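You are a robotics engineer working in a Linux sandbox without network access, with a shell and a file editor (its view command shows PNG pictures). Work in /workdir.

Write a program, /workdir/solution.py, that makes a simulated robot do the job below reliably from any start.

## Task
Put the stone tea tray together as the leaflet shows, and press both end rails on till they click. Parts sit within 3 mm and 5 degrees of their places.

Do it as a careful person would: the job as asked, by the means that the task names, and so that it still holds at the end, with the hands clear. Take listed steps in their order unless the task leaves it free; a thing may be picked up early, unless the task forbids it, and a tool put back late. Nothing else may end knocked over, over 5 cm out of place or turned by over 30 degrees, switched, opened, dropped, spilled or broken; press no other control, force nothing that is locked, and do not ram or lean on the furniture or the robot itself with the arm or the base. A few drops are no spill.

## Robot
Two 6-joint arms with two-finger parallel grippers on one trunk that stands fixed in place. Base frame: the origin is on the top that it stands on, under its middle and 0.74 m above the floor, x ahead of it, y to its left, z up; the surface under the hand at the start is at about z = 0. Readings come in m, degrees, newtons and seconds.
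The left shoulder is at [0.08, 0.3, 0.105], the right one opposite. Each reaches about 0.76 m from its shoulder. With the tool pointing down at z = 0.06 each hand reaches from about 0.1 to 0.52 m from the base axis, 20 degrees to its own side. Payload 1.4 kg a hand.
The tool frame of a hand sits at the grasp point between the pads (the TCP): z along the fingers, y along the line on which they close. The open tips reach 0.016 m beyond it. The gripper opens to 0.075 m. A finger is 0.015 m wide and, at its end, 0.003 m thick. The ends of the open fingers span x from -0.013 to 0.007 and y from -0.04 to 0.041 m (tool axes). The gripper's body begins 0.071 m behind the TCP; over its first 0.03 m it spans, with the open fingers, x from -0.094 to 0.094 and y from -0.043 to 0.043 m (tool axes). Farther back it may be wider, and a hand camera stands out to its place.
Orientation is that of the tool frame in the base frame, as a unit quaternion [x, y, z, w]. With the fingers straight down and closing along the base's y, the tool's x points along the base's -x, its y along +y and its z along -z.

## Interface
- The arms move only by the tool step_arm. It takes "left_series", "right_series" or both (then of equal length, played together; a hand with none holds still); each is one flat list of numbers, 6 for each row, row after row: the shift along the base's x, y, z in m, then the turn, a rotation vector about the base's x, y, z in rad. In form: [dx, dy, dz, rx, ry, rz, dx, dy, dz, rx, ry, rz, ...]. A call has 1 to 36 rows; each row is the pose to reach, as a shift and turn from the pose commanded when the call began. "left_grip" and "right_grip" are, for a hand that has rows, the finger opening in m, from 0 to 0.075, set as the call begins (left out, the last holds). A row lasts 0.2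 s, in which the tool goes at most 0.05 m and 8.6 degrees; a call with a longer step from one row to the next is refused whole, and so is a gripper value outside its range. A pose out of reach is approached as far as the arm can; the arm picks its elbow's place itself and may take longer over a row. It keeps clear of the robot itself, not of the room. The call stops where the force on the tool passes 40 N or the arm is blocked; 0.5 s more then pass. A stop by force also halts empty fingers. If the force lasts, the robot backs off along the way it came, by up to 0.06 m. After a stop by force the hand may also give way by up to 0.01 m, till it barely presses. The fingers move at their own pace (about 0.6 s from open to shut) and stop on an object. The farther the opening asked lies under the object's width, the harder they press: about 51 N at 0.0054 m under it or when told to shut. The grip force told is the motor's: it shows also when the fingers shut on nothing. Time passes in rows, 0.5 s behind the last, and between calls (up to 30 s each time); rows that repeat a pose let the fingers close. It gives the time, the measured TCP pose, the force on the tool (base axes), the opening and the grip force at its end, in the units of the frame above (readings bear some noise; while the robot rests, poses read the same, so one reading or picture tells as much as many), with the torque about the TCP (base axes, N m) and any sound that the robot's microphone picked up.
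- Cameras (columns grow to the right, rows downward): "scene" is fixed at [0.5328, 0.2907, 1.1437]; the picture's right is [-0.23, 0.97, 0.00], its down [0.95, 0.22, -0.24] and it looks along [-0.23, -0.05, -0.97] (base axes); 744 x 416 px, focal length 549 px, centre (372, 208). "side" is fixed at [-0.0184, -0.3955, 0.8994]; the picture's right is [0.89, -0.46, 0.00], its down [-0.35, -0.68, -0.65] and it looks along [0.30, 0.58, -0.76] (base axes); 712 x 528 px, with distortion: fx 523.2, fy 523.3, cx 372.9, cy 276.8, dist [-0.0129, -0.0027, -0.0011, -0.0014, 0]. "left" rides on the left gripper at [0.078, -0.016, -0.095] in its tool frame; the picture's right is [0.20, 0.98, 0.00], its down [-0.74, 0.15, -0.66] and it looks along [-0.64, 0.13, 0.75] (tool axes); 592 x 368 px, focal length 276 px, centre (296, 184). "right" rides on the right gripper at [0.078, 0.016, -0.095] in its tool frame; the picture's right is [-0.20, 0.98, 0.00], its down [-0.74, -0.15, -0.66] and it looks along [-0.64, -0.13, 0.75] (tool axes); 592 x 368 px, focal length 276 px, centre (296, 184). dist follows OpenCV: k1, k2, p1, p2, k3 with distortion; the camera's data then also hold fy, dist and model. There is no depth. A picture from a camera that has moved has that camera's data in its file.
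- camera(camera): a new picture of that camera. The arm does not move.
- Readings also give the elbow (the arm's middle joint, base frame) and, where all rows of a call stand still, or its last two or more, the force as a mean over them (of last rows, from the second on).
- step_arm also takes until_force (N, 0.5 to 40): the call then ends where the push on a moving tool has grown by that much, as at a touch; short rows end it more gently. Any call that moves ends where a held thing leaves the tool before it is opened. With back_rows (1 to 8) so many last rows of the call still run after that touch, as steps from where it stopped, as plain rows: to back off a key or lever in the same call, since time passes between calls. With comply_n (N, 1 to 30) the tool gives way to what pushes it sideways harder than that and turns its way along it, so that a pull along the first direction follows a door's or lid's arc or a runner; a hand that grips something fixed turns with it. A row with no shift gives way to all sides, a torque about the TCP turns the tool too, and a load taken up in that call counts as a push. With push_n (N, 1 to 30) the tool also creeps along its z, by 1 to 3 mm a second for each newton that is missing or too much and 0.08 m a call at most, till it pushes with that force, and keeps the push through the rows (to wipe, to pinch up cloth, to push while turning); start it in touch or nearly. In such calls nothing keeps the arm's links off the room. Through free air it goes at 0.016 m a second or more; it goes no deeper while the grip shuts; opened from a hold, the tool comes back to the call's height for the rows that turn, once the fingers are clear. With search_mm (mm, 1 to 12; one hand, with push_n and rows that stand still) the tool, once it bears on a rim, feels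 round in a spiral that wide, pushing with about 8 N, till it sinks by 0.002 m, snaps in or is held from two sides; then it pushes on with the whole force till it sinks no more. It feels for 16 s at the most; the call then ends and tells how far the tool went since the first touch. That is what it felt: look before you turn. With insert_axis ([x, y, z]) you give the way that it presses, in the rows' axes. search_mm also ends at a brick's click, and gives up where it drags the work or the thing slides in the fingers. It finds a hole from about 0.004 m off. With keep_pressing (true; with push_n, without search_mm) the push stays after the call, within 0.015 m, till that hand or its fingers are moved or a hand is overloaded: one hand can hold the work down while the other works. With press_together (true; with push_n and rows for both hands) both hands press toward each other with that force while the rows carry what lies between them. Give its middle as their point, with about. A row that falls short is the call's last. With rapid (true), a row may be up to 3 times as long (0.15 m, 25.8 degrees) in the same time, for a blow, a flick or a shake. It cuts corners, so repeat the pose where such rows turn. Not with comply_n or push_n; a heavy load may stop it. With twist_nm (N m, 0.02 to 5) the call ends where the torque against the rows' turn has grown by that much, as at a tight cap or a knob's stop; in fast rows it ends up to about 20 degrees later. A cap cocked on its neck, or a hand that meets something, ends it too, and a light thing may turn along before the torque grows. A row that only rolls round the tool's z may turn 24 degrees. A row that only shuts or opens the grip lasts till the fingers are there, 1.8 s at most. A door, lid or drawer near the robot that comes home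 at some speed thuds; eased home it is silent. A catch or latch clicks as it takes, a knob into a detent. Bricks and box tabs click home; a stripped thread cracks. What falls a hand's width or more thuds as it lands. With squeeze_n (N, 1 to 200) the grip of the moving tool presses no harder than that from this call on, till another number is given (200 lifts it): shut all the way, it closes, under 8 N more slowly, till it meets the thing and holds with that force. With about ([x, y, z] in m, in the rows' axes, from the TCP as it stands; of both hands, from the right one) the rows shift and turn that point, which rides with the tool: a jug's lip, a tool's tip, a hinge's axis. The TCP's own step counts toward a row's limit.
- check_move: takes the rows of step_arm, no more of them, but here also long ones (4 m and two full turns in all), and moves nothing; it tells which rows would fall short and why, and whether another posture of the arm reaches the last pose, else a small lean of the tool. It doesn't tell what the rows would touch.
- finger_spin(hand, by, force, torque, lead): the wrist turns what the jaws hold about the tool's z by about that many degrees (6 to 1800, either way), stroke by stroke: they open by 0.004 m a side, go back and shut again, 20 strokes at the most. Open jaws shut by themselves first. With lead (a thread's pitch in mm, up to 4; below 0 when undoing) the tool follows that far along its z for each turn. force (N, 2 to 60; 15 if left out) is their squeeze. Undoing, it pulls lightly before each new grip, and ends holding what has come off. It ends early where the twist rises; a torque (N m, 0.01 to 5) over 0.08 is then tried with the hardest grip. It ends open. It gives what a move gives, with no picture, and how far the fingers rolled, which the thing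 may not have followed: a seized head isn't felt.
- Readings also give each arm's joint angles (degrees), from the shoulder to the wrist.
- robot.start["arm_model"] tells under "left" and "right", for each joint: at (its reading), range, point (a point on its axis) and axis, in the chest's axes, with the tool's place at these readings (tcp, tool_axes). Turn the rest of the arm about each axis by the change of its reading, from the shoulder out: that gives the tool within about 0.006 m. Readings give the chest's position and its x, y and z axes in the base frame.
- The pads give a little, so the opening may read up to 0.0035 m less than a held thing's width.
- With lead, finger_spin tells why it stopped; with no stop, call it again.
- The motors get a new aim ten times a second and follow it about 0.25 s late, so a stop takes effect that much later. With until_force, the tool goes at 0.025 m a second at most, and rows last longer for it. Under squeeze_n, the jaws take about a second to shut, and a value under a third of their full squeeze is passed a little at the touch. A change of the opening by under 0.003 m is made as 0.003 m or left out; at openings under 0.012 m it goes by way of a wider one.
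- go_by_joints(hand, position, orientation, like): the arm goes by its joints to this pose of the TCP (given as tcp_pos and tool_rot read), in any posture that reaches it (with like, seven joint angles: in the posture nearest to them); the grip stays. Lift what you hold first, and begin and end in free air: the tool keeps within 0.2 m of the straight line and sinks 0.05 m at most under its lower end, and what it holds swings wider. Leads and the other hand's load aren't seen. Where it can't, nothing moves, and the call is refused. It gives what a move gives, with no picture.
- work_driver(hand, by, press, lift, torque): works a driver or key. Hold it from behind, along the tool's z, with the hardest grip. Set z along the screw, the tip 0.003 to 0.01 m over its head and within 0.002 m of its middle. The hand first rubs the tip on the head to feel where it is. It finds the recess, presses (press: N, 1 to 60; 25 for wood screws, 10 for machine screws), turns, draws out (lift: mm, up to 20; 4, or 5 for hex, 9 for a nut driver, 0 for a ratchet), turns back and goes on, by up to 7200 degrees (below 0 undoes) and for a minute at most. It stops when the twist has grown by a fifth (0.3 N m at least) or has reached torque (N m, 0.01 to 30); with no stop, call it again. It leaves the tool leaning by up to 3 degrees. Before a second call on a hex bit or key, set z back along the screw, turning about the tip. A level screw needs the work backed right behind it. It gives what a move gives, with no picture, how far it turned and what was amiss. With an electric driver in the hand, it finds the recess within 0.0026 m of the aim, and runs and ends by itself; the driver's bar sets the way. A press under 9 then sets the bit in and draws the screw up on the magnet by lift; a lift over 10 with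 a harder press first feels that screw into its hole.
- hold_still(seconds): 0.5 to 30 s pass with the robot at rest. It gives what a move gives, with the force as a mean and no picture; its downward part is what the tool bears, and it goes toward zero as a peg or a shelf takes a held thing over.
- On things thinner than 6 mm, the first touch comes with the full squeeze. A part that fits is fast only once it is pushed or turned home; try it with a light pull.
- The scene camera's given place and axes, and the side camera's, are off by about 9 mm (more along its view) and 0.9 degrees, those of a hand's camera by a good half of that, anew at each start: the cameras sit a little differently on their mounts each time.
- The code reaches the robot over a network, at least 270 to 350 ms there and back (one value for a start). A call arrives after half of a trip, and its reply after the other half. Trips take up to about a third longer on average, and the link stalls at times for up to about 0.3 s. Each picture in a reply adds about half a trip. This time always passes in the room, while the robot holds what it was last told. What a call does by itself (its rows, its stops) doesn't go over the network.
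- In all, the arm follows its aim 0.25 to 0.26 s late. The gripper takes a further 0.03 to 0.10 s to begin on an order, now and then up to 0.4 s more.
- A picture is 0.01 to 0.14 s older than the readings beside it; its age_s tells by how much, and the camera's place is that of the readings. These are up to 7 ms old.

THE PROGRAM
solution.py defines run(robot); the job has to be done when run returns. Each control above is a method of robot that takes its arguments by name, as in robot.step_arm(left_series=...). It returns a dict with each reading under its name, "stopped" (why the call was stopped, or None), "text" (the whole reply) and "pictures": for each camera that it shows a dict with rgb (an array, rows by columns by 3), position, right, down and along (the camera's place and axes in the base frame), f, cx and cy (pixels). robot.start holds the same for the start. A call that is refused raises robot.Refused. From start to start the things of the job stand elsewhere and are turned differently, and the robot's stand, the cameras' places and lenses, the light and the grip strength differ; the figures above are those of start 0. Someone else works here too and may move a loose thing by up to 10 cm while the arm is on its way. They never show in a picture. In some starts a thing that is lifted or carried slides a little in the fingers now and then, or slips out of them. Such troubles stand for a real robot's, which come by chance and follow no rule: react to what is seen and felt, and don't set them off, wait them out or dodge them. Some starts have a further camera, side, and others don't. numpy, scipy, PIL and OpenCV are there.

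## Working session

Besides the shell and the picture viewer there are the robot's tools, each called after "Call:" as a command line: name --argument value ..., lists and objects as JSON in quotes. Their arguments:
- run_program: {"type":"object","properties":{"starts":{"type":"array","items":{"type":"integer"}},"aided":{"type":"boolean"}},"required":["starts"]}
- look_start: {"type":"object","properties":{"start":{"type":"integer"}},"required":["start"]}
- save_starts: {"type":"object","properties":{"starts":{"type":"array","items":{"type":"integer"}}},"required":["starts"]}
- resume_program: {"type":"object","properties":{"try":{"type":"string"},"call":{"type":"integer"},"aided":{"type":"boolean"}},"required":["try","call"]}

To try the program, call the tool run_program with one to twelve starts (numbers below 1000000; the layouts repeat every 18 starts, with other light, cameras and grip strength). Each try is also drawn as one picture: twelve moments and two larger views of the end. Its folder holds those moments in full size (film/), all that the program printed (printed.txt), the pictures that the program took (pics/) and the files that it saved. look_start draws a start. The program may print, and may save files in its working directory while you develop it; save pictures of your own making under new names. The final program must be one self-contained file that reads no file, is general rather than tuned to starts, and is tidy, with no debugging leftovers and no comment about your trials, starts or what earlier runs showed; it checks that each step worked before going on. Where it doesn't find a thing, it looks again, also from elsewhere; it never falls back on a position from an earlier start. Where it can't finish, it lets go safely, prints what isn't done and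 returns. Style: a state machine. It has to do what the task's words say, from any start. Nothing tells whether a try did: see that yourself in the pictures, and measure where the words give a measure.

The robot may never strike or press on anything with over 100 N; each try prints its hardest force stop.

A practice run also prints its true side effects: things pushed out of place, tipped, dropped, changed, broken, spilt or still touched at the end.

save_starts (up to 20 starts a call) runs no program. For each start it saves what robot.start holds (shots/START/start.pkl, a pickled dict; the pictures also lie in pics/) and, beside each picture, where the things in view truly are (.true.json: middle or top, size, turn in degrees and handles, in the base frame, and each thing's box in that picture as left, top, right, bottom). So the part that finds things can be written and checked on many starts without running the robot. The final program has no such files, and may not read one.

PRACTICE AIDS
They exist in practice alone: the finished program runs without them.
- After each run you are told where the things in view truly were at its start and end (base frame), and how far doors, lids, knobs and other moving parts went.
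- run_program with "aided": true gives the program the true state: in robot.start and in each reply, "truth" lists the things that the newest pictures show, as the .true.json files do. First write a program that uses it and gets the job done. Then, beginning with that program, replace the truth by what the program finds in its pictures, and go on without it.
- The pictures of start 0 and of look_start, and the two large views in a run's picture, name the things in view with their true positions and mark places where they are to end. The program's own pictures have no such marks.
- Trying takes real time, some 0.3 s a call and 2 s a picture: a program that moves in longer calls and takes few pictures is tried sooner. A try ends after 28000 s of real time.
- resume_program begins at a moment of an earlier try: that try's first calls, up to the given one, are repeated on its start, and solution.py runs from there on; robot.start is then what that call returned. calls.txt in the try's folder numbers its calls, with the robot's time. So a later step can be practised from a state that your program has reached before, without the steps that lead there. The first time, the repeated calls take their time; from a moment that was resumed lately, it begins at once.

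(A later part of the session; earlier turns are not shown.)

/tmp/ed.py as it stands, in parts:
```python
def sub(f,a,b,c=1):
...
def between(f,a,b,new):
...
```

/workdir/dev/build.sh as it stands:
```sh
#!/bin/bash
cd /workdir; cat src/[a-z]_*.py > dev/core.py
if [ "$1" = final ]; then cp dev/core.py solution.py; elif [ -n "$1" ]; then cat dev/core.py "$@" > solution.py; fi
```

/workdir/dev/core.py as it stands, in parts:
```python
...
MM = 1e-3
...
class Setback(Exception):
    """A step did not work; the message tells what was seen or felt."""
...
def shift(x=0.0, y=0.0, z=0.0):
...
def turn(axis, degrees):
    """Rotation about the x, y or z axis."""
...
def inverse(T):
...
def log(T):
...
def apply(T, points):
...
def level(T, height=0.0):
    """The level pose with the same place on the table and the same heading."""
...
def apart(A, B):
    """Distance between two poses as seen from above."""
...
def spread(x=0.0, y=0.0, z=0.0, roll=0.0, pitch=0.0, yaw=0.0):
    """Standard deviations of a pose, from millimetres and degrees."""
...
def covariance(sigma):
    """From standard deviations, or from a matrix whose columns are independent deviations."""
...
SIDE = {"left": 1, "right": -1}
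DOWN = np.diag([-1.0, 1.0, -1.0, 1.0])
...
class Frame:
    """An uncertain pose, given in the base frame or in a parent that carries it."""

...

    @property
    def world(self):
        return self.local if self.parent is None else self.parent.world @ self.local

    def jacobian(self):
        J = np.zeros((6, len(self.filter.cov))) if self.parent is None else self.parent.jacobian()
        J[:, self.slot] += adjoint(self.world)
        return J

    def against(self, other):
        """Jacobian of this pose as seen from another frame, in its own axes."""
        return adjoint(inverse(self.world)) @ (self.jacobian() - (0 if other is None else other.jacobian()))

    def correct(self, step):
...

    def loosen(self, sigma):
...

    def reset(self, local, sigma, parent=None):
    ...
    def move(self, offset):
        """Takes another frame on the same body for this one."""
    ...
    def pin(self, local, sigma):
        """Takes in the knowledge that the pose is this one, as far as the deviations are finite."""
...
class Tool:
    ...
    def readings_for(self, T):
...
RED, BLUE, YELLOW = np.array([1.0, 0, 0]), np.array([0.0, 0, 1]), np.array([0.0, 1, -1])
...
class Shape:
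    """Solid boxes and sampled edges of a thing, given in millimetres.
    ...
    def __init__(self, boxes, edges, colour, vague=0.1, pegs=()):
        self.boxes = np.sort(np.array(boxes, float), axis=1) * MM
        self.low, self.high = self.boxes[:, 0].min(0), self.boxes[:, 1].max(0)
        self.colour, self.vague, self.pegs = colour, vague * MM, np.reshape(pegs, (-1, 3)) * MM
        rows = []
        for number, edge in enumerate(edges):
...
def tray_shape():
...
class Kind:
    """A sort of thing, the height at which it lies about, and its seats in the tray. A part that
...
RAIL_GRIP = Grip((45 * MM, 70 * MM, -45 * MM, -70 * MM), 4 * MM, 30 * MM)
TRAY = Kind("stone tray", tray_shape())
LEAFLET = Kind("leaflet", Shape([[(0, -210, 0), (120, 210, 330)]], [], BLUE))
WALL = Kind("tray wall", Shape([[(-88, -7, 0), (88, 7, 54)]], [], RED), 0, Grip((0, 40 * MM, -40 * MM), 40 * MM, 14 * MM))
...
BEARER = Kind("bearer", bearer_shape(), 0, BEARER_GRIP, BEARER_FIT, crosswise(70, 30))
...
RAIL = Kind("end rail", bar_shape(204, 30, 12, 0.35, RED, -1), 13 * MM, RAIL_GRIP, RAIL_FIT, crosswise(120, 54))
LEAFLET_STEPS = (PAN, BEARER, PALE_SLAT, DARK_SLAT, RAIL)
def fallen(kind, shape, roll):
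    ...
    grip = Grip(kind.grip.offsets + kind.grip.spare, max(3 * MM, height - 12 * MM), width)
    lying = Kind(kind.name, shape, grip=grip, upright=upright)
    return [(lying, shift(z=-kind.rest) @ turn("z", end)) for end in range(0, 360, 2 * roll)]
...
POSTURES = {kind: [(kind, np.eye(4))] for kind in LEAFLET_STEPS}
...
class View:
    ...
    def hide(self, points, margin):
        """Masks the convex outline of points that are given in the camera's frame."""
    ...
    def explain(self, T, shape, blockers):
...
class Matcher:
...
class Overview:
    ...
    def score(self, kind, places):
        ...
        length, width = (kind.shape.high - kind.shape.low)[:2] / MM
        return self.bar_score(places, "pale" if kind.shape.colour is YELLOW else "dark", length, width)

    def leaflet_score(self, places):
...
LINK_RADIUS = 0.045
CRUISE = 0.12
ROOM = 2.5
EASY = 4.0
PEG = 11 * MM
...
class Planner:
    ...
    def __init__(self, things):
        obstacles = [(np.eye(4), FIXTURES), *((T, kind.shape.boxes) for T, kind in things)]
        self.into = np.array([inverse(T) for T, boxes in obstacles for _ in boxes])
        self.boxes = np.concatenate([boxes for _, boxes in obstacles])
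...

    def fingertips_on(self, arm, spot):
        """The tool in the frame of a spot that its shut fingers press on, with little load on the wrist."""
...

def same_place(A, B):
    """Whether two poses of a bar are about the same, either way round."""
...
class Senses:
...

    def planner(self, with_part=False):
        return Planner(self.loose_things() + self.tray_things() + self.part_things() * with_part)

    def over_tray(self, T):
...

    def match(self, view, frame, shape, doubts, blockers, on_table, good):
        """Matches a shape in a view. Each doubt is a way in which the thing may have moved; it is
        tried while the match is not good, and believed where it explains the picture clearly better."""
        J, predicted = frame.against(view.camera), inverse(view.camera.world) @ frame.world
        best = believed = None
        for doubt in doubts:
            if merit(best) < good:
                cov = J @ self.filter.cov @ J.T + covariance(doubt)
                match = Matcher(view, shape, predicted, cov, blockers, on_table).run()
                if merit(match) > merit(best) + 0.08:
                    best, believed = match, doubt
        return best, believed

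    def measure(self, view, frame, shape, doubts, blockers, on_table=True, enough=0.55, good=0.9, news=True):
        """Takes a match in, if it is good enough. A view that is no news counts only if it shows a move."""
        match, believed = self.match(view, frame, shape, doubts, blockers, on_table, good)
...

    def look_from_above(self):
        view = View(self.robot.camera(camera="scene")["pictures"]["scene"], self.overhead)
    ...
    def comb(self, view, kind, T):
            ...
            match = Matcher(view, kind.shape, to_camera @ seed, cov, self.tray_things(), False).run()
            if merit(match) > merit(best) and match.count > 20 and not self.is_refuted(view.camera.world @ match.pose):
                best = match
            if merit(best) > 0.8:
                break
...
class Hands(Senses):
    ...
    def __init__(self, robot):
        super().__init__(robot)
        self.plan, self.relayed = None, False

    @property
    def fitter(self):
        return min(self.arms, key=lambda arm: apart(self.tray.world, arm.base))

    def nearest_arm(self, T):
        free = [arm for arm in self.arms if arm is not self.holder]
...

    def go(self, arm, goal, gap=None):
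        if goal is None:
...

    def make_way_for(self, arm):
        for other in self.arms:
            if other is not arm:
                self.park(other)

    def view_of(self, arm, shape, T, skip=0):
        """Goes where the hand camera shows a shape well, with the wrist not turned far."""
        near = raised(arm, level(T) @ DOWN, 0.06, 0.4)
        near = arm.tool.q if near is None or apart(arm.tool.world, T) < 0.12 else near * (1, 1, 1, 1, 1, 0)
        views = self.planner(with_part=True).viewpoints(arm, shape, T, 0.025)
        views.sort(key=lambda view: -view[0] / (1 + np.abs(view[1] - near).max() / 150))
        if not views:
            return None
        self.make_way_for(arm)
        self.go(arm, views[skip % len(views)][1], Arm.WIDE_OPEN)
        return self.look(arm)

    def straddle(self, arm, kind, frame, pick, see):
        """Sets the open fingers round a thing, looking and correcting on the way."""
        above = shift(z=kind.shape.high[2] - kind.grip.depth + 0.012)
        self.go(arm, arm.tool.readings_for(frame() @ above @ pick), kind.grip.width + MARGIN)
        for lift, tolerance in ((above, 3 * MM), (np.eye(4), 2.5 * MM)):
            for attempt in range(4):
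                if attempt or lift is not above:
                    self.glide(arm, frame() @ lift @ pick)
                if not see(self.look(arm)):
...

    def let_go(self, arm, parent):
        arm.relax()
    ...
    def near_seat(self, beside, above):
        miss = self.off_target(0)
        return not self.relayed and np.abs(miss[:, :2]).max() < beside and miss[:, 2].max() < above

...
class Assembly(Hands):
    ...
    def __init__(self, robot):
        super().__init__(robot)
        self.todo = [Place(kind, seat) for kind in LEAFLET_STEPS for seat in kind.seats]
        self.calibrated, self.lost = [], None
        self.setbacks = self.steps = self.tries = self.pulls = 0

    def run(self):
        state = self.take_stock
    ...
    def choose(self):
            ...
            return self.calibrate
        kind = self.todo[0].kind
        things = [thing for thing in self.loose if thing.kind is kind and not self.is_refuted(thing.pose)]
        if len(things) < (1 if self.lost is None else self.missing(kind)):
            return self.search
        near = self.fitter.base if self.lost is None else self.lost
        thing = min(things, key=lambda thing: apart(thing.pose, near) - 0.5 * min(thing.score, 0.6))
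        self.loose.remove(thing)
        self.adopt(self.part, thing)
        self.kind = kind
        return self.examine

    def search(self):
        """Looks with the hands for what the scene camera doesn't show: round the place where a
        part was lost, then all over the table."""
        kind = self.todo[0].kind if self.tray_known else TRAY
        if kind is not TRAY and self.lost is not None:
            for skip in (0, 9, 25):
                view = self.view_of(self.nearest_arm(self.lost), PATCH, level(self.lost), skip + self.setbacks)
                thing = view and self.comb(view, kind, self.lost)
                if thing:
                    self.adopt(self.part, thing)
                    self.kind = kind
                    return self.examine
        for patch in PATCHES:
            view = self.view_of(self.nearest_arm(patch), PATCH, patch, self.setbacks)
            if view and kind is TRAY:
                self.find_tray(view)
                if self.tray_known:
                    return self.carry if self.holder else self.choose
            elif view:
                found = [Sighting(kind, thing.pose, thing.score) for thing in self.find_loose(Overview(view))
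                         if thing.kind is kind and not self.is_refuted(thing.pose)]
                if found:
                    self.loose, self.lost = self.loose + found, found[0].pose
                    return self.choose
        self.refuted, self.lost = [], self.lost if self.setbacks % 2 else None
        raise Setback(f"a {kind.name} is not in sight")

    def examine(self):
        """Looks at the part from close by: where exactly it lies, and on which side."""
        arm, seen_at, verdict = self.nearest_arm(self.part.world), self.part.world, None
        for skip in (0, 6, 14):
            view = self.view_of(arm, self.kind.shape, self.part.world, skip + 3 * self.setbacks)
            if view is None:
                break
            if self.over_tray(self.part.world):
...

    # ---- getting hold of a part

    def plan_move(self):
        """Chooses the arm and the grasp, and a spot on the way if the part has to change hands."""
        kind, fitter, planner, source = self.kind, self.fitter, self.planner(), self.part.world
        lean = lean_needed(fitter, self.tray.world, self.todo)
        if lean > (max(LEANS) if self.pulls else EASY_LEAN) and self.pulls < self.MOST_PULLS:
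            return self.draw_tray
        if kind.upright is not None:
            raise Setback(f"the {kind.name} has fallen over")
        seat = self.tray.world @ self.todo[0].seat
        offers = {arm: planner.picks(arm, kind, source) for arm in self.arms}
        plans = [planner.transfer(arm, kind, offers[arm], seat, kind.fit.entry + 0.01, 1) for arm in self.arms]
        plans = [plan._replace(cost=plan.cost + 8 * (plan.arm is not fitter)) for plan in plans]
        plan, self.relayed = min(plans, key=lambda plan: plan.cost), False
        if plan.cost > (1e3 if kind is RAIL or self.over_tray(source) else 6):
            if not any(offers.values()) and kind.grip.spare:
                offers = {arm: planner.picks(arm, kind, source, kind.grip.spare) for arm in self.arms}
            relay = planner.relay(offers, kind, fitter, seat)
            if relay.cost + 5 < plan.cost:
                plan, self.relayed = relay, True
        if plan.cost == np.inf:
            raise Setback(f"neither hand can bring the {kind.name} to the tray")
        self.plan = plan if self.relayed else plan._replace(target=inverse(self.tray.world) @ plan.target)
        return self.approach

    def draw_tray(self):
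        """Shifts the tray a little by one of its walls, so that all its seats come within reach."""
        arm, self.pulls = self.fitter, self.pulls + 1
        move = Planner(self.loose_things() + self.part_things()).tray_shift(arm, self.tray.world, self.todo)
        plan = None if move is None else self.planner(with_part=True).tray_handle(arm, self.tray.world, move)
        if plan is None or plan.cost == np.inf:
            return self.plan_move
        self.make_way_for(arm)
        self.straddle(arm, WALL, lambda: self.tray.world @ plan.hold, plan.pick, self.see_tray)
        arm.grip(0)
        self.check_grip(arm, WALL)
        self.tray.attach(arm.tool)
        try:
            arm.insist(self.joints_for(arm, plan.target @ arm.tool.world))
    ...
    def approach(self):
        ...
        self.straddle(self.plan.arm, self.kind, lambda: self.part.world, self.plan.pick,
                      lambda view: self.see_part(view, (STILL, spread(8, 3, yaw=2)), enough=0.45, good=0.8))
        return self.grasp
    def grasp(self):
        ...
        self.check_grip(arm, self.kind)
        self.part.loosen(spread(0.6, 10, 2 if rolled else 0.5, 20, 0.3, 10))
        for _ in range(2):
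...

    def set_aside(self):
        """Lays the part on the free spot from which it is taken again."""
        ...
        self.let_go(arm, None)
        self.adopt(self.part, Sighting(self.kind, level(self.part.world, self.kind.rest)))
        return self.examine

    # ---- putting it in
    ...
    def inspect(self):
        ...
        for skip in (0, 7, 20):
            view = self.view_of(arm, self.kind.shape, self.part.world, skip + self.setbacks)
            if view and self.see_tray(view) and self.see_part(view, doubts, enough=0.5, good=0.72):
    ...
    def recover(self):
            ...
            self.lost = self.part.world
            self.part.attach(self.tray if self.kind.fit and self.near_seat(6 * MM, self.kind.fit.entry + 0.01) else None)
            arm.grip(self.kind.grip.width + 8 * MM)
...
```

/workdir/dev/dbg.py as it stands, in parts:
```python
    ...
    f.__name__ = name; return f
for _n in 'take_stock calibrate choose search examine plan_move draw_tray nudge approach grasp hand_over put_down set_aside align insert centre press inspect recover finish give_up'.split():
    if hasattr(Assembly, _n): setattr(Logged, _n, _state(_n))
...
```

```bash
cd /workdir && cat > /tmp/e3.py <<'EOF'
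exec(open('/tmp/ed.py').read())
# ---- shapes
sub('b_shapes.py','''TRAY = Kind("stone tray", tray_shape())
''','''HAND = Kind("hand", Shape([[(-34, -22, -12), (11, 22, 20)], [(-55, -31, -35), (11, 31, -12)],
                           [(-75, -41, -60), (12, 41, -35)], [(-99, -50, -200), (20, 50, -60)],
                           [(20, -41, -133), (111, 41, -80)]], [], RED))
TRAY = Kind("stone tray", tray_shape())
''')
sub('b_shapes.py',"lying = Kind(kind.name, shape, grip=grip, upright=upright)","lying = Kind(kind.name, shape, 0, grip, kind.fit, upright=upright)")
sub('b_shapes.py','''        self.low, self.high = self.boxes[:, 0].min(0), self.boxes[:, 1].max(0)
''','''        self.low, self.high = self.boxes[:, 0].min(0), self.boxes[:, 1].max(0)
        self.corners = np.array(list(itertools.product(*zip(self.low, self.high))))
''')
# ---- survey: a rail on its side
sub('d_survey.py','''        return self.bar_score(places, "pale" if kind.shape.colour is YELLOW else "dark", length, width)
''','''        score = self.bar_score(places, "pale" if kind.shape.colour is YELLOW else "dark", length, width)
        return np.maximum(score, self.bar_score(places, "dark", length, 14) - 0.15) if kind is RAIL else score
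''')
# ---- planner
sub('f_plan.py','''        obstacles = [(np.eye(4), FIXTURES), *((T, kind.shape.boxes) for T, kind in things)]
''','''        self.things = things
        obstacles = [(np.eye(4), FIXTURES), *((T, kind.shape.boxes) for T, kind in things)]
''')
sub('f_plan.py',"CRUISE = 0.12\n","CRUISE = 0.12\nMEETING = shift(0.28, 0, 0.18)\n")
sub('f_plan.py','''    def fingertips_on(self''','''    def meeting(self, giver, taker, lying, hold, kind, seat):
        """The taker's plan for a fallen part that the giver holds out, top first; its target is the
        pose of the upright part. A grasp that also does for the seat is preferred."""
        takes = [(cost + min(6, self.transfer(taker, kind, [(0, take, take)], seat, kind.fit.entry).cost), take)
                 for cost, take in holds(kind, kind.grip.offsets, LEANS[:3])]
        best, offer = Plan(np.inf, taker, None, None, None), inverse(lying.upright) @ hold
        for swing, roll, end in itertools.product((0, 25, -25), (45, 65, 90), (0, 180)):
            T = MEETING @ turn("z", swing) @ turn("x", -roll * SIDE[taker.hand]) @ turn("z", end)
            first = self.strain(giver, T @ offer, lying.grip.width, 0)
            beside = Planner([*self.things, (T @ offer, HAND)])
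            for cost, take in takes:
                if first + cost < best.cost and reach(taker, T @ shift(z=0.06) @ take) is not None:
                    total = first + cost + beside.strain(taker, T @ take, kind.grip.width + MARGIN, 0)
                    best = Plan(total, taker, take, take, T) if total < best.cost else best
        return best

    def fingertips_on(self''')
# ---- senses
sub('g_senses.py','''def same_place(''','''def sunk(view, match, shape):
    return apply(view.camera.world @ match.pose, shape.corners)[:, 2].min() < -6 * MM


def same_place(''')
sub('g_senses.py','''    def planner(self, with_part=False):
        return Planner(self.loose_things() + self.tray_things() + self.part_things() * with_part)
''','''    def hand_things(self):
        return [(self.holder.tool.world, HAND)] if self.holder else []

    def planner(self, with_part=False):
        return Planner(self.loose_things() + self.tray_things() + (self.part_things() + self.hand_things()) * with_part)
''')
between('g_senses.py','''    def match(self''','''    def measure(self''','''    def match(self, view, frame, shape, doubts, blockers, on_table, good):
        """Matches a shape in a view. Each doubt is a way in which the thing may have moved; it is
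        tried while the match is not good, and the more freedom it gives, the more it has to explain."""
        J, predicted = frame.against(view.camera), inverse(view.camera.world) @ frame.world
        best = believed = None
        for doubt in doubts:
            if merit(best) < good:
                cov = J @ self.filter.cov @ J.T + covariance(doubt)
                match = Matcher(view, shape, predicted, cov, blockers, on_table).run()
                needed = max(0.45, merit(best)) + 0.03 * np.linalg.matrix_rank(covariance(doubt))
                if match and (doubt is doubts[0] or merit(match) > needed and not sunk(view, match, shape)):
                    best, believed = match, doubt
        return best, believed

''')
sub('g_senses.py','''            if merit(match) > merit(best) and match.count > 20 and not self.is_refuted(view.camera.world @ match.pose):
                best = match
''','''            if merit(match) > merit(best) and match.count > 20 and not sunk(view, match, kind.shape):
                best = best if self.is_refuted(view.camera.world @ match.pose) else match
''')
sub('g_senses.py','''    def look_from_above(self):''','''    def hide_leaflet(self, view):
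        """Masks the leaflet, whose drawings look like the parts."""
        if self.leaflet:
            face = list(itertools.product([0], np.linspace(-0.21, 0.21, 9), np.linspace(0.01, 0.33, 7)))
            points = apply(inverse(view.camera.world) @ self.leaflet.pose @ turn("y", LEAFLET_LEAN), face)
            if (points[:, 2] > 0.02).any():
                view.hide(points[points[:, 2] > 0.02], 2)
        return view

    def look_from_above(self):''')
# ---- job
between('h_job.py','''    def nearest_arm(self''','''    def go(self''','''    @property
    def seat(self):
        return self.tray.world @ self.todo[0].seat

    def other(self, arm):
        return next(other for other in self.arms if other is not arm)

    def set_plan(self, plan, relayed):
        """A plan that leads to the seat follows the tray."""
        self.plan = plan if relayed else plan._replace(target=inverse(self.tray.world) @ plan.target)
        self.relayed = relayed

''')
sub('h_job.py','''        self.plan, self.relayed = None, False

    @property
    def fitter''','''        self.todo = [Place(kind, seat) for kind in LEAFLET_STEPS for seat in kind.seats]
        self.plan, self.relayed = None, False

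    @property
    def fitter''')
sub('h_job.py','''        self.todo = [Place(kind, seat) for kind in LEAFLET_STEPS for seat in kind.seats]
        self.calibrated''','''        self.calibrated''')
between('h_job.py','''    def make_way_for(self''','''    def straddle(''','''    def make_way_for(self, arm):
        self.park(self.other(arm))

    def views_for(self, arm, shape, T):
        """Viewpoints for a shape, the best first and with the wrist not turned far."""
        near = raised(arm, level(T) @ DOWN, 0.06, 0.4)
        near = arm.tool.q if near is None or apart(arm.tool.world, T) < 0.12 else near * (1, 1, 1, 1, 1, 0)
        views = self.planner(with_part=True).viewpoints(arm, shape, T, 0.025)
        views.sort(key=lambda view: -view[0] / (1 + np.abs(view[1] - near).max() / 150))
        return [(arm, q) for _, q in views]

    def view_of(self, shape, T, skip, arms=None):
        """Brings the nearest free hand to where its camera shows a shape well; None if there is no such place."""
        views, free = [], arms or [arm for arm in self.arms if arm is not self.holder]
        for arm in sorted(free, key=lambda arm: apart(T, arm.base) - 0.1 * (arm is self.fitter)):
            if len(views) < 15:
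                views += self.views_for(arm, shape, T)
        if not views:
            return None
        arm, goal = views[skip % len(views)]
        self.make_way_for(arm)
        self.go(arm, goal, Arm.WIDE_OPEN)
        return self.hide_leaflet(self.look(arm))

''')
between('h_job.py','''        thing = min(things, key=lambda thing: apart(thing.pose, near)''','''    # ---- getting hold''','''        thing = min(things, key=lambda thing: apart(thing.pose, near) - 0.5 * min(thing.score, 0.6))
        self.loose.remove(thing)
        return self.turn_to(thing)

    def turn_to(self, thing):
        self.adopt(self.part, thing)
        self.kind = thing.kind
        return self.examine

    def search(self):
        """Looks with the hands for what the scene camera doesn't show: round the place where a
        part was lost, then all over the table."""
        kind = self.todo[0].kind if self.tray_known else TRAY
        if kind is not TRAY and self.lost is not None:
            for skip in (0, 9, 25):
                view = self.view_of(PATCH, level(self.lost), skip + self.setbacks)
                thing = view and self.comb(view, kind, self.lost)
                if thing:
                    return self.turn_to(thing)
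        for patch in PATCHES:
            view = self.view_of(PATCH, patch, self.setbacks)
            if view and kind is TRAY:
                self.find_tray(view)
                if self.tray_known:
                    return self.carry if self.holder else self.choose
            elif view:
                for thing in self.find_loose(Overview(view)):
                    if thing.kind is kind and not self.is_refuted(thing.pose):
                        return self.turn_to(Sighting(kind, thing.pose))
        self.refuted, self.lost = [], self.lost if self.setbacks % 2 else None
        raise Setback(f"the {kind.name} is not in sight")

    def examine(self):
        """Looks at the part from close by: where exactly it lies, and on which side."""
        seen_at, verdict = self.part.world, None
        for skip in (0, 6, 14):
            view = self.view_of(self.kind.shape, self.part.world, skip + 3 * self.setbacks)
            if view is None:
                break
            if self.over_tray(self.part.world):
                self.see_tray(view)
            before, (verdict, worth) = verdict, self.recognise(view)
            if verdict is not None and (verdict == before or verdict == 0 and worth > 0.8):
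                self.kind, offset = POSTURES[self.kind][verdict]
                self.part.move(offset)
                self.see_neighbours(view, self.part.world, 0.06)
                return self.plan_move
            if verdict is None and before is None and skip:
                break
        self.refuted.append(seen_at)
        raise Setback(f"no {self.kind.name} is found where one was seen")

''')
between('h_job.py','''    def plan_move(self):''','''    def draw_tray(self):''','''    def plan_move(self):
        """Chooses the arm and the grasp, and a spot on the way if the part has to change hands."""
        kind, fitter, planner, source = self.kind, self.fitter, self.planner(), self.part.world
        lean = lean_needed(fitter, self.tray.world, self.todo)
        if lean > (max(LEANS) if self.pulls else EASY_LEAN) and self.pulls < self.MOST_PULLS:
            return self.draw_tray
        if kind.upright is not None:
            return self.plan_righting
        offers = {arm: planner.picks(arm, kind, source) for arm in self.arms}
        plans = [planner.transfer(arm, kind, offers[arm], self.seat, kind.fit.entry + 0.01, 1) for arm in self.arms]
        plans = [plan._replace(cost=plan.cost + 8 * (plan.arm is not fitter)) for plan in plans]
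        plan, relayed = min(plans, key=lambda plan: plan.cost), False
        if plan.cost > (1e3 if kind is RAIL or self.over_tray(source) else 6):
            if not any(offers.values()) and kind.grip.spare:
                offers = {arm: planner.picks(arm, kind, source, kind.grip.spare) for arm in self.arms}
            relay = planner.relay(offers, kind, fitter, self.seat)
            if relay.cost + 5 < plan.cost:
                plan, relayed = relay, True
        if plan.cost == np.inf:
            raise Setback(f"neither hand can bring the {kind.name} to the tray")
        self.set_plan(plan, relayed)
        return self.approach

    def plan_righting(self):
        """Chooses a grasp on a fallen part from which the other hand can take it over."""
        planner, best = self.planner(), Plan(np.inf, None, None, None, None)
        for arm in self.arms:
            for cost, hold, pick in planner.picks(arm, self.kind, self.part.world)[:8]:
                if cost < best.cost:
                    cost += planner.meeting(arm, self.other(arm), self.kind, hold, self.todo[0].kind, self.seat).cost
                    best = Plan(cost, arm, hold, pick, None) if cost < best.cost else best
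        if best.cost == np.inf:
            raise Setback(f"neither hand can right the {self.kind.name}")
        self.set_plan(best, True)
        return self.approach

''')
sub('h_job.py',"enough=0.45, good=0.8))","enough=0.38, good=0.8))")
between('h_job.py','''        self.part.loosen(spread(0.6, 10, 2 if''','''    def set_aside(self):''','''        self.clamp(self.plan.hold, 2 if rolled else 0.5)
        self.tries, self.lost = 0, None
        if in_place:
            return self.centre
        self.rise(arm, 0.025 + self.over_tray(source) * max(0, TRAY.shape.high[2] - source[2, 3]))
        self.check_grip(arm, self.kind)
        if self.kind.upright is not None:
            return self.hand_over
        return self.set_aside if self.relayed else self.align

    def hand_over(self):
        """Rights a part that had fallen over: the other hand takes it by what should be its top."""
        giver, taker, lying, kind = self.holder, self.other(self.holder), self.kind, self.todo[0].kind
        plan = self.planner().meeting(giver, taker, lying, inverse(self.part.local), kind, self.seat)
        if plan.cost == np.inf:
            return self.retry(self.put_down, f"the {kind.name} can't be handed over with this grasp")
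        self.go(giver, giver.tool.readings_for(plan.target @ inverse(self.part.local @ lying.upright)))
        self.check_grip(giver, lying)
        self.see_held(self.look(giver), True)
        upright = Frame(self.filter, lying.upright, spread(1.5, 1.5, 1.5, 1.5, 1, 1), self.part)
        doubts = (STILL, spread(6, 4, 4, 2, 2, 2))
        self.go(taker, taker.tool.readings_for(upright.world @ shift(z=0.06) @ plan.hold), kind.grip.width + MARGIN)
        try:
            self.straddle(taker, kind, lambda: upright.world, plan.hold,
                          lambda view: self.measure(view, upright, kind.shape, doubts, self.hand_things(), False, 0.38, 0.8))
            taker.grip(0)
            self.check_grip(taker, kind)
            self.kind, self.relayed = kind, False
            self.part.reset(inverse(taker.tool.world) @ upright.world, spread(1.5, pitch=1), taker.tool)
            self.clamp(plan.hold, 1.5)
        finally:
            free = self.other(self.holder)
            free.grip(0.05)
            self.glide(free, free.tool.world @ shift(z=-0.05))
        self.check_grip(taker, kind)
        self.make_way_for(taker)
        return self.carry

    def carry(self):
        """Chooses how to go on with the part in the hand, as it is held now."""
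        if self.kind.upright is not None:
            return self.hand_over
        hold = inverse(self.part.local)
        plan = self.planner().transfer(self.holder, self.kind, [(0, hold, hold)], self.seat, self.kind.fit.entry + 0.01)
        if self.relayed or plan.cost == np.inf:
            return self.put_down
        self.set_plan(plan, False)
        return self.align

    def put_down(self):
        """Finds a free spot for the held part, so that it can be taken anew."""
        arm, hold, planner = self.holder, inverse(self.part.local), self.planner()
        for seat in (self.seat, None)[self.kind.upright is not None:]:
            plan = planner.relay({arm: [(0, hold, hold)]}, self.kind, arm if seat is None else self.fitter, seat)
            if plan.cost < np.inf:
                self.set_plan(plan, True)
                return self.set_aside
        raise Setback(f"there is no free spot for the {self.kind.name}")

''')
sub('h_job.py','''        self.adopt(self.part, Sighting(self.kind, level(self.part.world, self.kind.rest)))
        return self.examine
''','''        kind = self.todo[0].kind
        return self.turn_to(Sighting(kind, level(self.part.world, kind.rest)))
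''')
sub('h_job.py','''    def let_go(self''','''    def clamp(self, hold, rise):
        """Takes in that shut fingers centre the part and set it straight; it may rise a little as they do."""
        self.part.loosen(spread(0.6, 10, rise, 20, 0.3, 10))
        for _ in range(2):
            self.part.pin(inverse(hold), spread(FREE, 0.4, FREE, 0.7, FREE, 0.3))

    def let_go(self''')
sub('h_job.py',"self.view_of(arm, self.kind.shape, self.part.world, skip + self.setbacks)","self.view_of(self.kind.shape, self.part.world, skip + self.setbacks, [arm])")
sub('h_job.py',"self.tray if self.kind.fit and self.near_seat(","self.tray if self.near_seat(")
sub('h_job.py','''        miss = self.off_target(0)
        return not self.relayed and np.abs''','''        if self.relayed:
            return False
        miss = self.off_target(0)
        return np.abs''')
EOF
python3 /tmp/e3.py; sed -i "s/'take_stock calibrate choose search examine plan_move draw_tray/'take_stock calibrate choose search examine plan_move plan_righting carry draw_tray/" dev/dbg.py; dev/build.sh; grep -n nearest_arm src/*; cat > /tmp/t3.py <<'EOF'
import sys,pickle,time; sys.path.insert(0,'/workdir/dev')
from core import *
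from t7 import R
np.set_printoptions(precision=1,suppress=True,linewidth=200)
for s in (13,6):
    r=R(); r.start=d=pickle.load(open(f'shots/{s}/start.pkl','rb')); r.camera=lambda camera:d; r.check_move=lambda **k:{'text':''}
    A=Hands(r); A.survey(); P=A.planner()
    for kind in (BEARER,RAIL):
        for lying in {k for k,_ in POSTURES[kind] if k is not kind}:
            for g in A.arms:
                txt=''; t0=time.time()
                for c,hold in holds(lying,lying.grip.offsets,(0,24)):
                    p=P.meeting(g,A.other(g),lying,hold,kind,A.tray.world@kind.seats[0]); txt+=' %.1f'%p.cost
                print(s,kind.name,(lying.shape.high*1e3),g.hand,txt,'%.1fs'%(time.time()-t0))
EOF
python3 /tmp/t3.py
```

```text
13 bearer [95.5  6.  19. ] left  6.7 6.7 6.7 6.7 6.7 6.7 6.7 6.7 6.7 7.0 6.7 7.0 6.7 6.7 6.7 6.7 0.3s
13 bearer [95.5  6.  19. ] right  0.7 0.7 0.7 0.7 0.7 0.7 0.7 0.7 0.7 1.0 0.7 1.0 0.7 0.7 0.7 0.7 0.4s
13 bearer [95.5  9.5 12. ] left  6.7 6.5 7.1 inf 6.2 6.2 inf inf 6.4 6.5 7.1 inf 6.2 6.2 7.1 inf 0.3s
13 bearer [95.5  9.5 12. ] right  1.1 inf 0.7 0.5 inf inf 0.2 0.2 1.1 inf 0.5 0.5 1.1 inf 0.2 0.2 0.4s
13 end rail [102.   6.  30.] left  6.5 6.5 7.1 inf 6.5 6.5 7.2 inf 6.2 6.2 9.0 9.1 6.2 6.2 7.0 9.1 0.4s
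13 end rail [102.   6.  30.] right  1.1 inf 0.5 0.5 1.2 inf 0.5 0.5 3.0 3.1 0.2 0.2 1.0 3.1 0.2 0.2 0.7s
13 end rail [102.  15.  12.] left  6.7 6.7 6.7 6.7 6.7 7.3 6.7 7.3 6.7 6.7 6.7 6.7 6.7 6.7 6.7 6.7 0.4s
13 end rail [102.  15.  12.] right  0.7 0.7 0.7 0.7 0.7 1.3 0.7 1.3 0.7 0.7 0.7 0.7 0.7 0.7 0.7 0.7 0.6s
6 bearer [95.5  6.  19. ] left  1.0 1.0 1.0 1.0 1.0 1.0 1.0 1.0 1.0 1.3 1.0 1.3 1.0 1.0 1.0 1.0 0.5s
6 bearer [95.5  6.  19. ] right  6.7 6.7 6.7 6.7 6.7 6.7 6.7 6.7 6.7 7.0 6.7 7.0 6.7 6.7 6.7 6.7 0.3s
6 bearer [95.5  9.5 12. ] left  1.0 0.8 1.4 inf 0.5 0.5 inf inf 0.7 0.8 1.5 inf 0.4 0.5 1.4 inf 0.5s
6 bearer [95.5  9.5 12. ] right  7.1 inf 6.7 6.5 inf inf 6.2 6.2 7.1 inf 6.4 6.5 7.1 inf 6.2 6.2 0.3s
6 end rail [102.   6.  30.] left  6.5 6.5 7.1 inf 6.5 6.5 7.2 inf 6.2 6.2 9.0 9.1 6.2 6.2 7.0 9.1 0.5s
6 end rail [102.   6.  30.] right  7.1 inf 6.5 6.5 7.2 inf 6.5 6.5 9.0 9.1 6.2 6.2 7.0 9.1 6.2 6.2 0.4s
6 end rail [102.  15.  12.] left  6.7 6.7 6.7 6.7 6.7 7.3 6.7 7.3 6.7 6.7 6.7 6.7 6.7 6.7 6.7 6.7 0.4s
6 end rail [102.  15.  12.] right  6.7 6.7 6.7 6.7 6.7 7.3 6.7 7.3 6.7 6.7 6.7 6.7 6.7 6.7 6.7 6.7 0.4s
```

```bash
cd /workdir && cat > /tmp/drop.py <<'EOF'

# ---- practice only: lets each part fall once from the hand on its way, to try the recovery
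ONLY, CHANCE, TIP = None, 1.0, False
class Dropping(Logged):
    def __init__(s, robot):
        super().__init__(robot); s.dropped = set(); s.rng = np.random.default_rng(int(robot.start['pictures']['scene']['rgb'].sum()) % 100000)
        if ONLY: s.todo = [p for p in s.todo if p.kind in ONLY]
    def go(s, arm, goal, gap=None):
        if s.holder is arm and len(s.todo) not in s.dropped and s.kind.upright is None and (not s.relayed or s.rng.random() < .4):
            s.dropped.add(len(s.todo))
            if s.rng.random() < CHANCE:
                follow = arm.follow
                def short(path, **k):
                    del arm.follow
                    n = int(s.rng.uniform(.1, .9) * (len(path) - 4)) + 1; arm.follow(path[:n])
                    if TIP:
                        q = arm.tool.readings_for(s.part.world @ turn('x', s.rng.choice([-40, 40])) @ inverse(s.part.local))
                        if joint_room(q) > 2 and arm.tool.world[2, 3] > .09: arm.glide(q, step=.02)
                    s.robot.say('DROP', s.kind.name, (s.part.world[:3, 3] * 1e3).round(), round(heading(s.part.world)))
                    arm.grip(.06); arm.grip(0)
                    ts = [t for t in s.robot.truth or [] if t['name'].split()[-1] == s.kind.name.split()[-1] and s.kind.name[:4] in t['name']]
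                    s.robot.say('   now', [(np.round(np.array(t['centre']) * 1e3).tolist(), t['yaw'], t['tilt']) for t in sorted(ts, key=lambda t: np.linalg.norm(t['centre'][:2] - s.part.world[:2, 3]))[:1]])
                    raise Setback('dropped on purpose')
                arm.follow = short
        super().go(arm, goal, gap)
Logged.STOP = staticmethod(lambda s, name: s.setbacks > 8)
def run(robot):
    tape = Tape(robot)
    try: Dropping(tape).run()
    except Exception: tape.say(traceback.format_exc()); raise
EOF
echo "ONLY, TIP = (BEARER, RAIL), True" > /tmp/x.py; dev/build.sh dev/dbg.py /tmp/drop.py /tmp/x.py; python3 -c "import ast;ast.parse(open('solution.py').read())"
```

```text
(no output)
```

Call:
run_program --starts '[0,3,10,14]' --aided true

```text
start 0: the program ran to its end; ended at 1321 s after 480 calls; force stops 0; side effects: none; picture: runs/030_start0/film.png
truly, at the start (base frame, m): stone tea tray middle [0.372, 0.24, 0.027], turned -85.0 degrees; drip pan middle [0.33, 0.49, 0.01], turned 0.0 degrees; notched bearer middle [0.257, 0.62, 0.01], turned -90.0 degrees; notched bearer middle [0.407, 0.662, 0.01], turned -95.0 degrees; pale slat middle [0.371, -0.013, 0.007], turned -3.0 degrees; dark slat middle [0.249, -0.105, 0.007], turned 0.0 degrees; pale slat middle [0.342, 0.047, 0.007], turned -6.0 degrees; pale slat middle [0.44, -0.252, 0.007], turned 16.0 degrees; pale slat middle [0.311, -0.068, 0.007], turned 1.0 degrees; dark slat middle [0.339, -0.146, 0.007], turned 2.0 degrees; pale slat middle [0.336, -0.18, 0.007], turned 0.0 degrees; end rail middle [0.155, 0.388, 0.015], turned -6.0 degrees; end rail middle [0.141, 0.084, 0.015], turned 14.0 degrees; tea tray leaflet middle [0.615, 0.241, 0.133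], turned -94.0 degrees; rail block middle [0.155, 0.388, 0.007], turned -96.0 degrees; rail block middle [0.141, 0.084, 0.007], turned -76.0 degrees
truly, at the end (base frame, m): stone tea tray middle [0.372, 0.24, 0.027], turned -85.0 degrees; drip pan middle [0.33, 0.49, 0.01], turned 0.0 degrees; notched bearer middle [0.378, 0.171, 0.04], turned -85.0 degrees; notched bearer middle [0.366, 0.31, 0.04], turned -85.0 degrees; pale slat middle [0.371, -0.013, 0.007], turned -3.0 degrees; dark slat middle [0.249, -0.105, 0.007], turned 0.0 degrees; pale slat middle [0.342, 0.047, 0.007], turned -6.0 degrees; pale slat middle [0.44, -0.252, 0.007], turned 16.0 degrees; pale slat middle [0.311, -0.068, 0.007], turned 1.0 degrees; dark slat middle [0.339, -0.146, 0.007], turned 2.0 degrees; pale slat middle [0.336, -0.18, 0.007], turned 0.0 degrees; end rail middle [0.383, 0.121, 0.055], turned -85.0 degrees; end rail middle [0.244, 0.121, 0.023], turned -96.0 degrees; yellow tea caddy middle [0.32, -0.62, 0.017], turned -90.0 degrees; green tea caddy middle [0.22, -0.62, 0.017], turned -90.0 degrees; caddy tier middle [0.36, -0.8, 0.026], turned -88.0 degrees
Setback: dropped on purpose.
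Setback: the bearer stays 26 mm above its seat.
Setback: the bearer stays 27 mm above its seat.
Setback: the bearer stays 26 mm above its seat.
Setback: the bearer doesn't go in with this grasp.
Setback: dropped on purpose.
Setback: no bearer is found where one was seen.
Setback: dropped on purpose.
Setback: dropped on purpose.
Setback: no end rail is found where one was seen.
Setback: no end rail is found where one was seen.
Setback: no end rail is found where one was seen.
Setback: no end rail is found where one was seen.
Setback: no end rail is found where one was seen.
Setback: no end rail is found where one was seen.
Setback: no end rail is found where one was seen.
Setback: the end rail is not in sight.

start 3: the program ran to its end; ended at 440 s after 129 calls; force stops 0; side effects: none; picture: runs/030_start3/film.png
truly, at the start (base frame, m): stone tea tray middle [0.432, 0.174, 0.027], turned -94.0 degrees; drip pan middle [0.388, 0.435, 0.01], turned 2.0 degrees; notched bearer middle [0.209, 0.561, 0.01], turned -98.0 degrees; notched bearer middle [0.432, 0.625, 0.01], turned -112.0 degrees; pale slat middle [0.363, -0.054, 0.007], turned -3.0 degrees; dark slat middle [0.433, -0.142, 0.007], turned -1.0 degrees; pale slat middle [0.383, -0.016, 0.007], turned 0.0 degrees; pale slat middle [0.262, -0.337, 0.007], turned 173.0 degrees; pale slat middle [0.364, -0.1, 0.007], turned 3.0 degrees; dark slat middle [0.346, -0.18, 0.007], turned 0.0 degrees; pale slat middle [0.453, -0.226, 0.007], turned -8.0 degrees; end rail middle [0.217, 0.326, 0.015], turned -8.0 degrees; end rail middle [0.147, 0.074, 0.012], turned 9.0 degrees; rail block middle [0.217, 0.326, 0.007], turned -98.0 degrees; tea tray leaflet middle [0.672, 0.267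, 0.133], turned -90.0 degrees; rail block middle [0.215, 0.045, 0.007], turned -90.0 degrees
truly, at the end (base frame, m): stone tea tray middle [0.432, 0.174, 0.027], turned -94.0 degrees; drip pan middle [0.388, 0.435, 0.01], turned 2.0 degrees; notched bearer middle [0.416, 0.326, 0.006], turned -93.0 degrees; notched bearer middle [0.432, 0.625, 0.01], turned -112.0 degrees; pale slat middle [0.363, -0.054, 0.007], turned -3.0 degrees; dark slat middle [0.433, -0.142, 0.007], turned -1.0 degrees; pale slat middle [0.383, -0.016, 0.007], turned 0.0 degrees; pale slat middle [0.262, -0.337, 0.007], turned 173.0 degrees; pale slat middle [0.364, -0.1, 0.007], turned 3.0 degrees; dark slat middle [0.346, -0.18, 0.007], turned 0.0 degrees; pale slat middle [0.453, -0.226, 0.007], turned -8.0 degrees; end rail middle [0.217, 0.326, 0.015], turned -8.0 degrees; end rail middle [0.147, 0.074, 0.012], turned 9.0 degrees; rail block middle [0.217, 0.326, 0.007], turned -98.0 degrees; tea tray leaflet middle [0.672, 0.267, 0.133], turned -90.0 degrees; rail block middle [0.215, 0.045, 0.007], turned -90.0 degrees
Setback: dropped on purpose.
Setback: neither hand can right the bearer.
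Setback: neither hand can right the bearer.
Setback: neither hand can right the bearer.
Setback: neither hand can right the bearer.
Setback: neither hand can right the bearer.
Setback: neither hand can right the bearer.
Setback: neither hand can right the bearer.
Setback: neither hand can right the bearer.

start 10: the program ran to its end; ended at 492 s after 188 calls; force stops 0; side effects: dt bearer1 is still touched; picture: runs/030_start10/film.png
truly, at the start (base frame, m): stone tea tray middle [0.414, 0.157, 0.027], turned 86.0 degrees; drip pan middle [0.377, 0.429, 0.01], turned 4.0 degrees; notched bearer middle [0.383, 0.577, 0.01], turned 92.0 degrees; notched bearer middle [0.436, 0.685, 0.01], turned -42.0 degrees; pale slat middle [0.392, -0.061, 0.007], turned -4.0 degrees; dark slat middle [0.356, -0.137, 0.007], turned -4.0 degrees; pale slat middle [0.362, -0.016, 0.007], turned 4.0 degrees; pale slat middle [0.502, -0.32, 0.007], turned -167.0 degrees; pale slat middle [0.386, -0.098, 0.007], turned 0.0 degrees; dark slat middle [0.399, -0.177, 0.007], turned 2.0 degrees; pale slat middle [0.348, -0.243, 0.007], turned -4.0 degrees; end rail middle [0.27, 0.202, 0.012], turned -179.0 degrees; end rail middle [0.166, 0.068, 0.015], turned -18.0 degrees; rail block middle [0.215, 0.295, 0.007], turned -90.0 degrees; tea tray leaflet middle [0.678, 0.113, 0.133], turned -94.0 degrees; rail block middle [0.166, 0.068, 0.007], turned -108.0 degrees
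truly, at the end (base frame, m): stone tea tray middle [0.414, 0.157, 0.027], turned 86.0 degrees; drip pan middle [0.377, 0.429, 0.01], turned 4.0 degrees; notched bearer middle [0.418, 0.227, 0.04], turned 86.0 degrees; notched bearer middle [0.384, 0.089, 0.087], turned -94.0 degrees; pale slat middle [0.392, -0.061, 0.007], turned -4.0 degrees; dark slat middle [0.356, -0.137, 0.007], turned -4.0 degrees; pale slat middle [0.362, -0.016, 0.007], turned 4.0 degrees; pale slat middle [0.502, -0.32, 0.007], turned -167.0 degrees; pale slat middle [0.386, -0.098, 0.007], turned 0.0 degrees; dark slat middle [0.399, -0.177, 0.007], turned 2.0 degrees; pale slat middle [0.348, -0.243, 0.007], turned -4.0 degrees; end rail middle [0.27, 0.202, 0.012], turned -179.0 degrees; end rail middle [0.166, 0.068, 0.015], turned -18.0 degrees; rail block middle [0.166, 0.068, 0.007], turned -108.0 degrees; rail block middle [0.215, 0.295, 0.007], turned -90.0 degrees; tea tray leaflet middle [0.678, 0.113, 0.133], turned -94.0 degrees
Setback: dropped on purpose.
Setback: the bearer stays 27 mm above its seat.
Setback: dropped on purpose.
Setback: the bearer stays 27 mm above its seat.
Setback: the bearer stays 27 mm above its seat.
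Setback: the bearer stays 27 mm above its seat.
Setback: the bearer doesn't go in with this grasp.
Setback: the bearer stays 26 mm above its seat.
Setback: the bearer stays 27 mm above its seat.
Setback: the bearer stays 26 mm above its seat.
Setback: the bearer doesn't go in with this grasp.

start 14: the program ran to its end; ended at 716 s after 265 calls; force stops 0; side effects: none; picture: runs/030_start14/film.png
truly, at the start (base frame, m): stone tea tray middle [0.363, 0.148, 0.027], turned 177.0 degrees; drip pan middle [0.369, 0.374, 0.01], turned 2.0 degrees; notched bearer middle [0.369, 0.507, 0.01], turned 85.0 degrees; notched bearer middle [0.308, 0.614, 0.01], turned -45.0 degrees; pale slat middle [0.357, -0.11, 0.007], turned 1.0 degrees; dark slat middle [0.394, -0.195, 0.007], turned 5.0 degrees; pale slat middle [0.377, -0.021, 0.007], turned -3.0 degrees; pale slat middle [0.399, -0.384, 0.007], turned 173.0 degrees; pale slat middle [0.336, -0.148, 0.007], turned 0.0 degrees; dark slat middle [0.406, -0.24, 0.007], turned 0.0 degrees; pale slat middle [0.359, -0.285, 0.007], turned -3.0 degrees; end rail middle [0.163, 0.284, 0.015], turned -13.0 degrees; end rail middle [0.131, -0.033, 0.015], turned 15.0 degrees; rail block middle [0.163, 0.284, 0.007], turned -103.0 degrees; tea tray leaflet middle [0.643, 0.105, 0.133], turned -94.0 degrees; rail block middle [0.131, -0.033, 0.007], turned -75.0 degrees
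truly, at the end (base frame, m): stone tea tray middle [0.363, 0.148, 0.027], turned 177.0 degrees; drip pan middle [0.369, 0.374, 0.01], turned 2.0 degrees; notched bearer middle [0.433, 0.145, 0.04], turned -3.0 degrees; notched bearer middle [0.293, 0.151, 0.04], turned 177.0 degrees; pale slat middle [0.357, -0.11, 0.007], turned 1.0 degrees; dark slat middle [0.394, -0.195, 0.007], turned 5.0 degrees; pale slat middle [0.377, -0.021, 0.007], turned -3.0 degrees; pale slat middle [0.399, -0.384, 0.007], turned 173.0 degrees; pale slat middle [0.336, -0.148, 0.007], turned 0.0 degrees; dark slat middle [0.406, -0.24, 0.007], turned 0.0 degrees; pale slat middle [0.359, -0.285, 0.007], turned -3.0 degrees; end rail middle [0.482, 0.142, 0.055], turned -3.0 degrees; end rail middle [0.243, 0.153, 0.055], turned -3.0 degrees
Setback: dropped on purpose.
Setback: dropped on purpose.
Setback: dropped on purpose.
Setback: dropped on purpose.
The tea tray is put together.
```

```bash
cd /workdir && cat > dev/ev <<'EOF'
#!/bin/bash
# ev RUN [a b] : the events of a try
awk -v a=${2:-0} -v b=${3:-99999} '$1>=a && $1<=b' /workdir/runs/$1/log.txt | grep -E "DROP|now|SETBACK|recognise|comb|plan |HAND_OVER|PUT_DOWN|NUDGE|SEARCH|INSPECT|Traceback|  ! " | sed -E 's/ +/ /g; s/(recognise [^ ]+ [^ ]+).*/\1/' | cut -c1-${4:-120}
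EOF
chmod +x dev/ev; dev/ev 030_start14; echo; dev/ev 030_start10
```

```text
45 164 recognise 0 0.91
45 164 plan bearer left cost 0.3 lean 0 off 38 roll 0 at [358. 508. -0.]
52 178 DROP bearer [357. 509. 74.] 175
54 182 now [([370.0, 508.0, 10.0], 84.0, 0)]
54 182 SETBACK dropped on purpose
61 204 recognise 0 0.89
61 204 plan bearer left cost 0.3 lean 0 off 38 roll 0 at [358. 509. -0.]
78 247 INSPECT
85 275 recognise 0 0.93
85 275 plan bearer left cost 0.1 lean 0 off 38 roll 0 at [296. 616. 0.]
93 297 DROP bearer [356. 248. 105.] -55
95 300 now [([362.0, 243.0, 64.0], -149.0, 2)]
95 300 SETBACK dropped on purpose
99 313 SEARCH
102 324 comb [349. 245. 55. 1. -0. -59.] 45 0.80 0.80 0.79 0.79 0.79 0.79 0.73 0.73
104 331 recognise 0 0.95
104 331 plan bearer left cost 0.2 lean 0 off 38 roll 0 at [349. 245. 55.]
121 371 INSPECT
129 401 recognise 0 0.97
161 401 plan end rail left cost 5.7 lean 10 off 48 roll 0 at [151. 285. 14.]
169 436 DROP end rail [430. 200. 113.] 86
171 439 now [([441.0, 206.0, 54.0], 1.0, 2)]
171 439 SETBACK dropped on purpose
175 452 SEARCH
178 464 comb [429. 207. 53. 2. -3. 92.] 4 0.85 0.80 0.58 0.51
180 468 recognise 0 0.97
180 468 plan end rail left cost 0.7 lean 0 off 45 roll 0 at [429. 207. 52.]
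205 530 INSPECT
211 548 ! step_arm None heard: snap
219 579 recognise 0 0.99
219 579 plan end rail left cost 0.2 lean 0 off 45 roll 0 at [118. -31. 14.]
226 598 DROP end rail [219. 97. 105.] 93
228 600 now [([231.0, 96.0, 59.0], 2.0, 5)]
228 600 SETBACK dropped on purpose
232 614 SEARCH
235 627 comb [219. 96. 57. 3. -4. 92.] 1 0.82
237 631 recognise 0 0.95
237 631 plan end rail left cost 0.2 lean 0 off 45 roll 0 at [219. 96. 58.]
255 682 INSPECT
261 700 ! step_arm None heard: snap

44 153 recognise 0 0.89
44 153 plan bearer left cost 0.1 lean 0 off 38 roll 0 at [388. 573. 0.]
52 174 DROP bearer [420. 226. 96.] -4
54 177 now [([420.0, 229.0, 52.0], 88.0, 8)]
54 177 SETBACK dropped on purpose
58 188 SEARCH
61 200 comb [417. 225. 46. 0. -7. -2.] 1 0.82
63 204 recognise 0 0.95
63 204 plan bearer left cost 0.0 lean 0 off 38 roll 0 at [417. 225. 46.]
78 235 SETBACK the bearer stays 27 mm above its seat
89 261 INSPECT
96 285 recognise 0 0.92
96 285 plan bearer left cost 5.2 lean 16 off 42 roll 0 at [432. 682. -0.]
107 305 DROP bearer [509. 240. 102.] 13
109 308 now [([512.0, 243.0, 64.0], -78.0, 0)]
109 308 SETBACK dropped on purpose
113 320 SEARCH
116 332 comb [531. 244. 53. 0. 2. 11.] 45 0.71 0.71 0.71 0.71 0.71 0.70 0.70 0.68
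118 339 recognise 1 0.80
120 343 recognise 0 0.94
120 343 plan bearer left cost 4.0 lean 8 off 40 roll 6 at [534. 243. 52.]
139 380 SETBACK the bearer stays 27 mm above its seat
146 394 SETBACK the bearer stays 27 mm above its seat
153 409 SETBACK the bearer stays 27 mm above its seat
153 409 SETBACK the bearer doesn't go in with this grasp
153 409 PUT_DOWN
161 430 recognise 0 0.87
161 430 plan bearer left cost 0.0 lean 0 off 38 roll 0 at [218. 552. 1.]
174 462 SETBACK the bearer stays 26 mm above its seat
181 477 SETBACK the bearer stays 27 mm above its seat
188 492 SETBACK the bearer stays 26 mm above its seat
188 492 SETBACK the bearer doesn't go in with this grasp
188 492 PUT_DOWN
```

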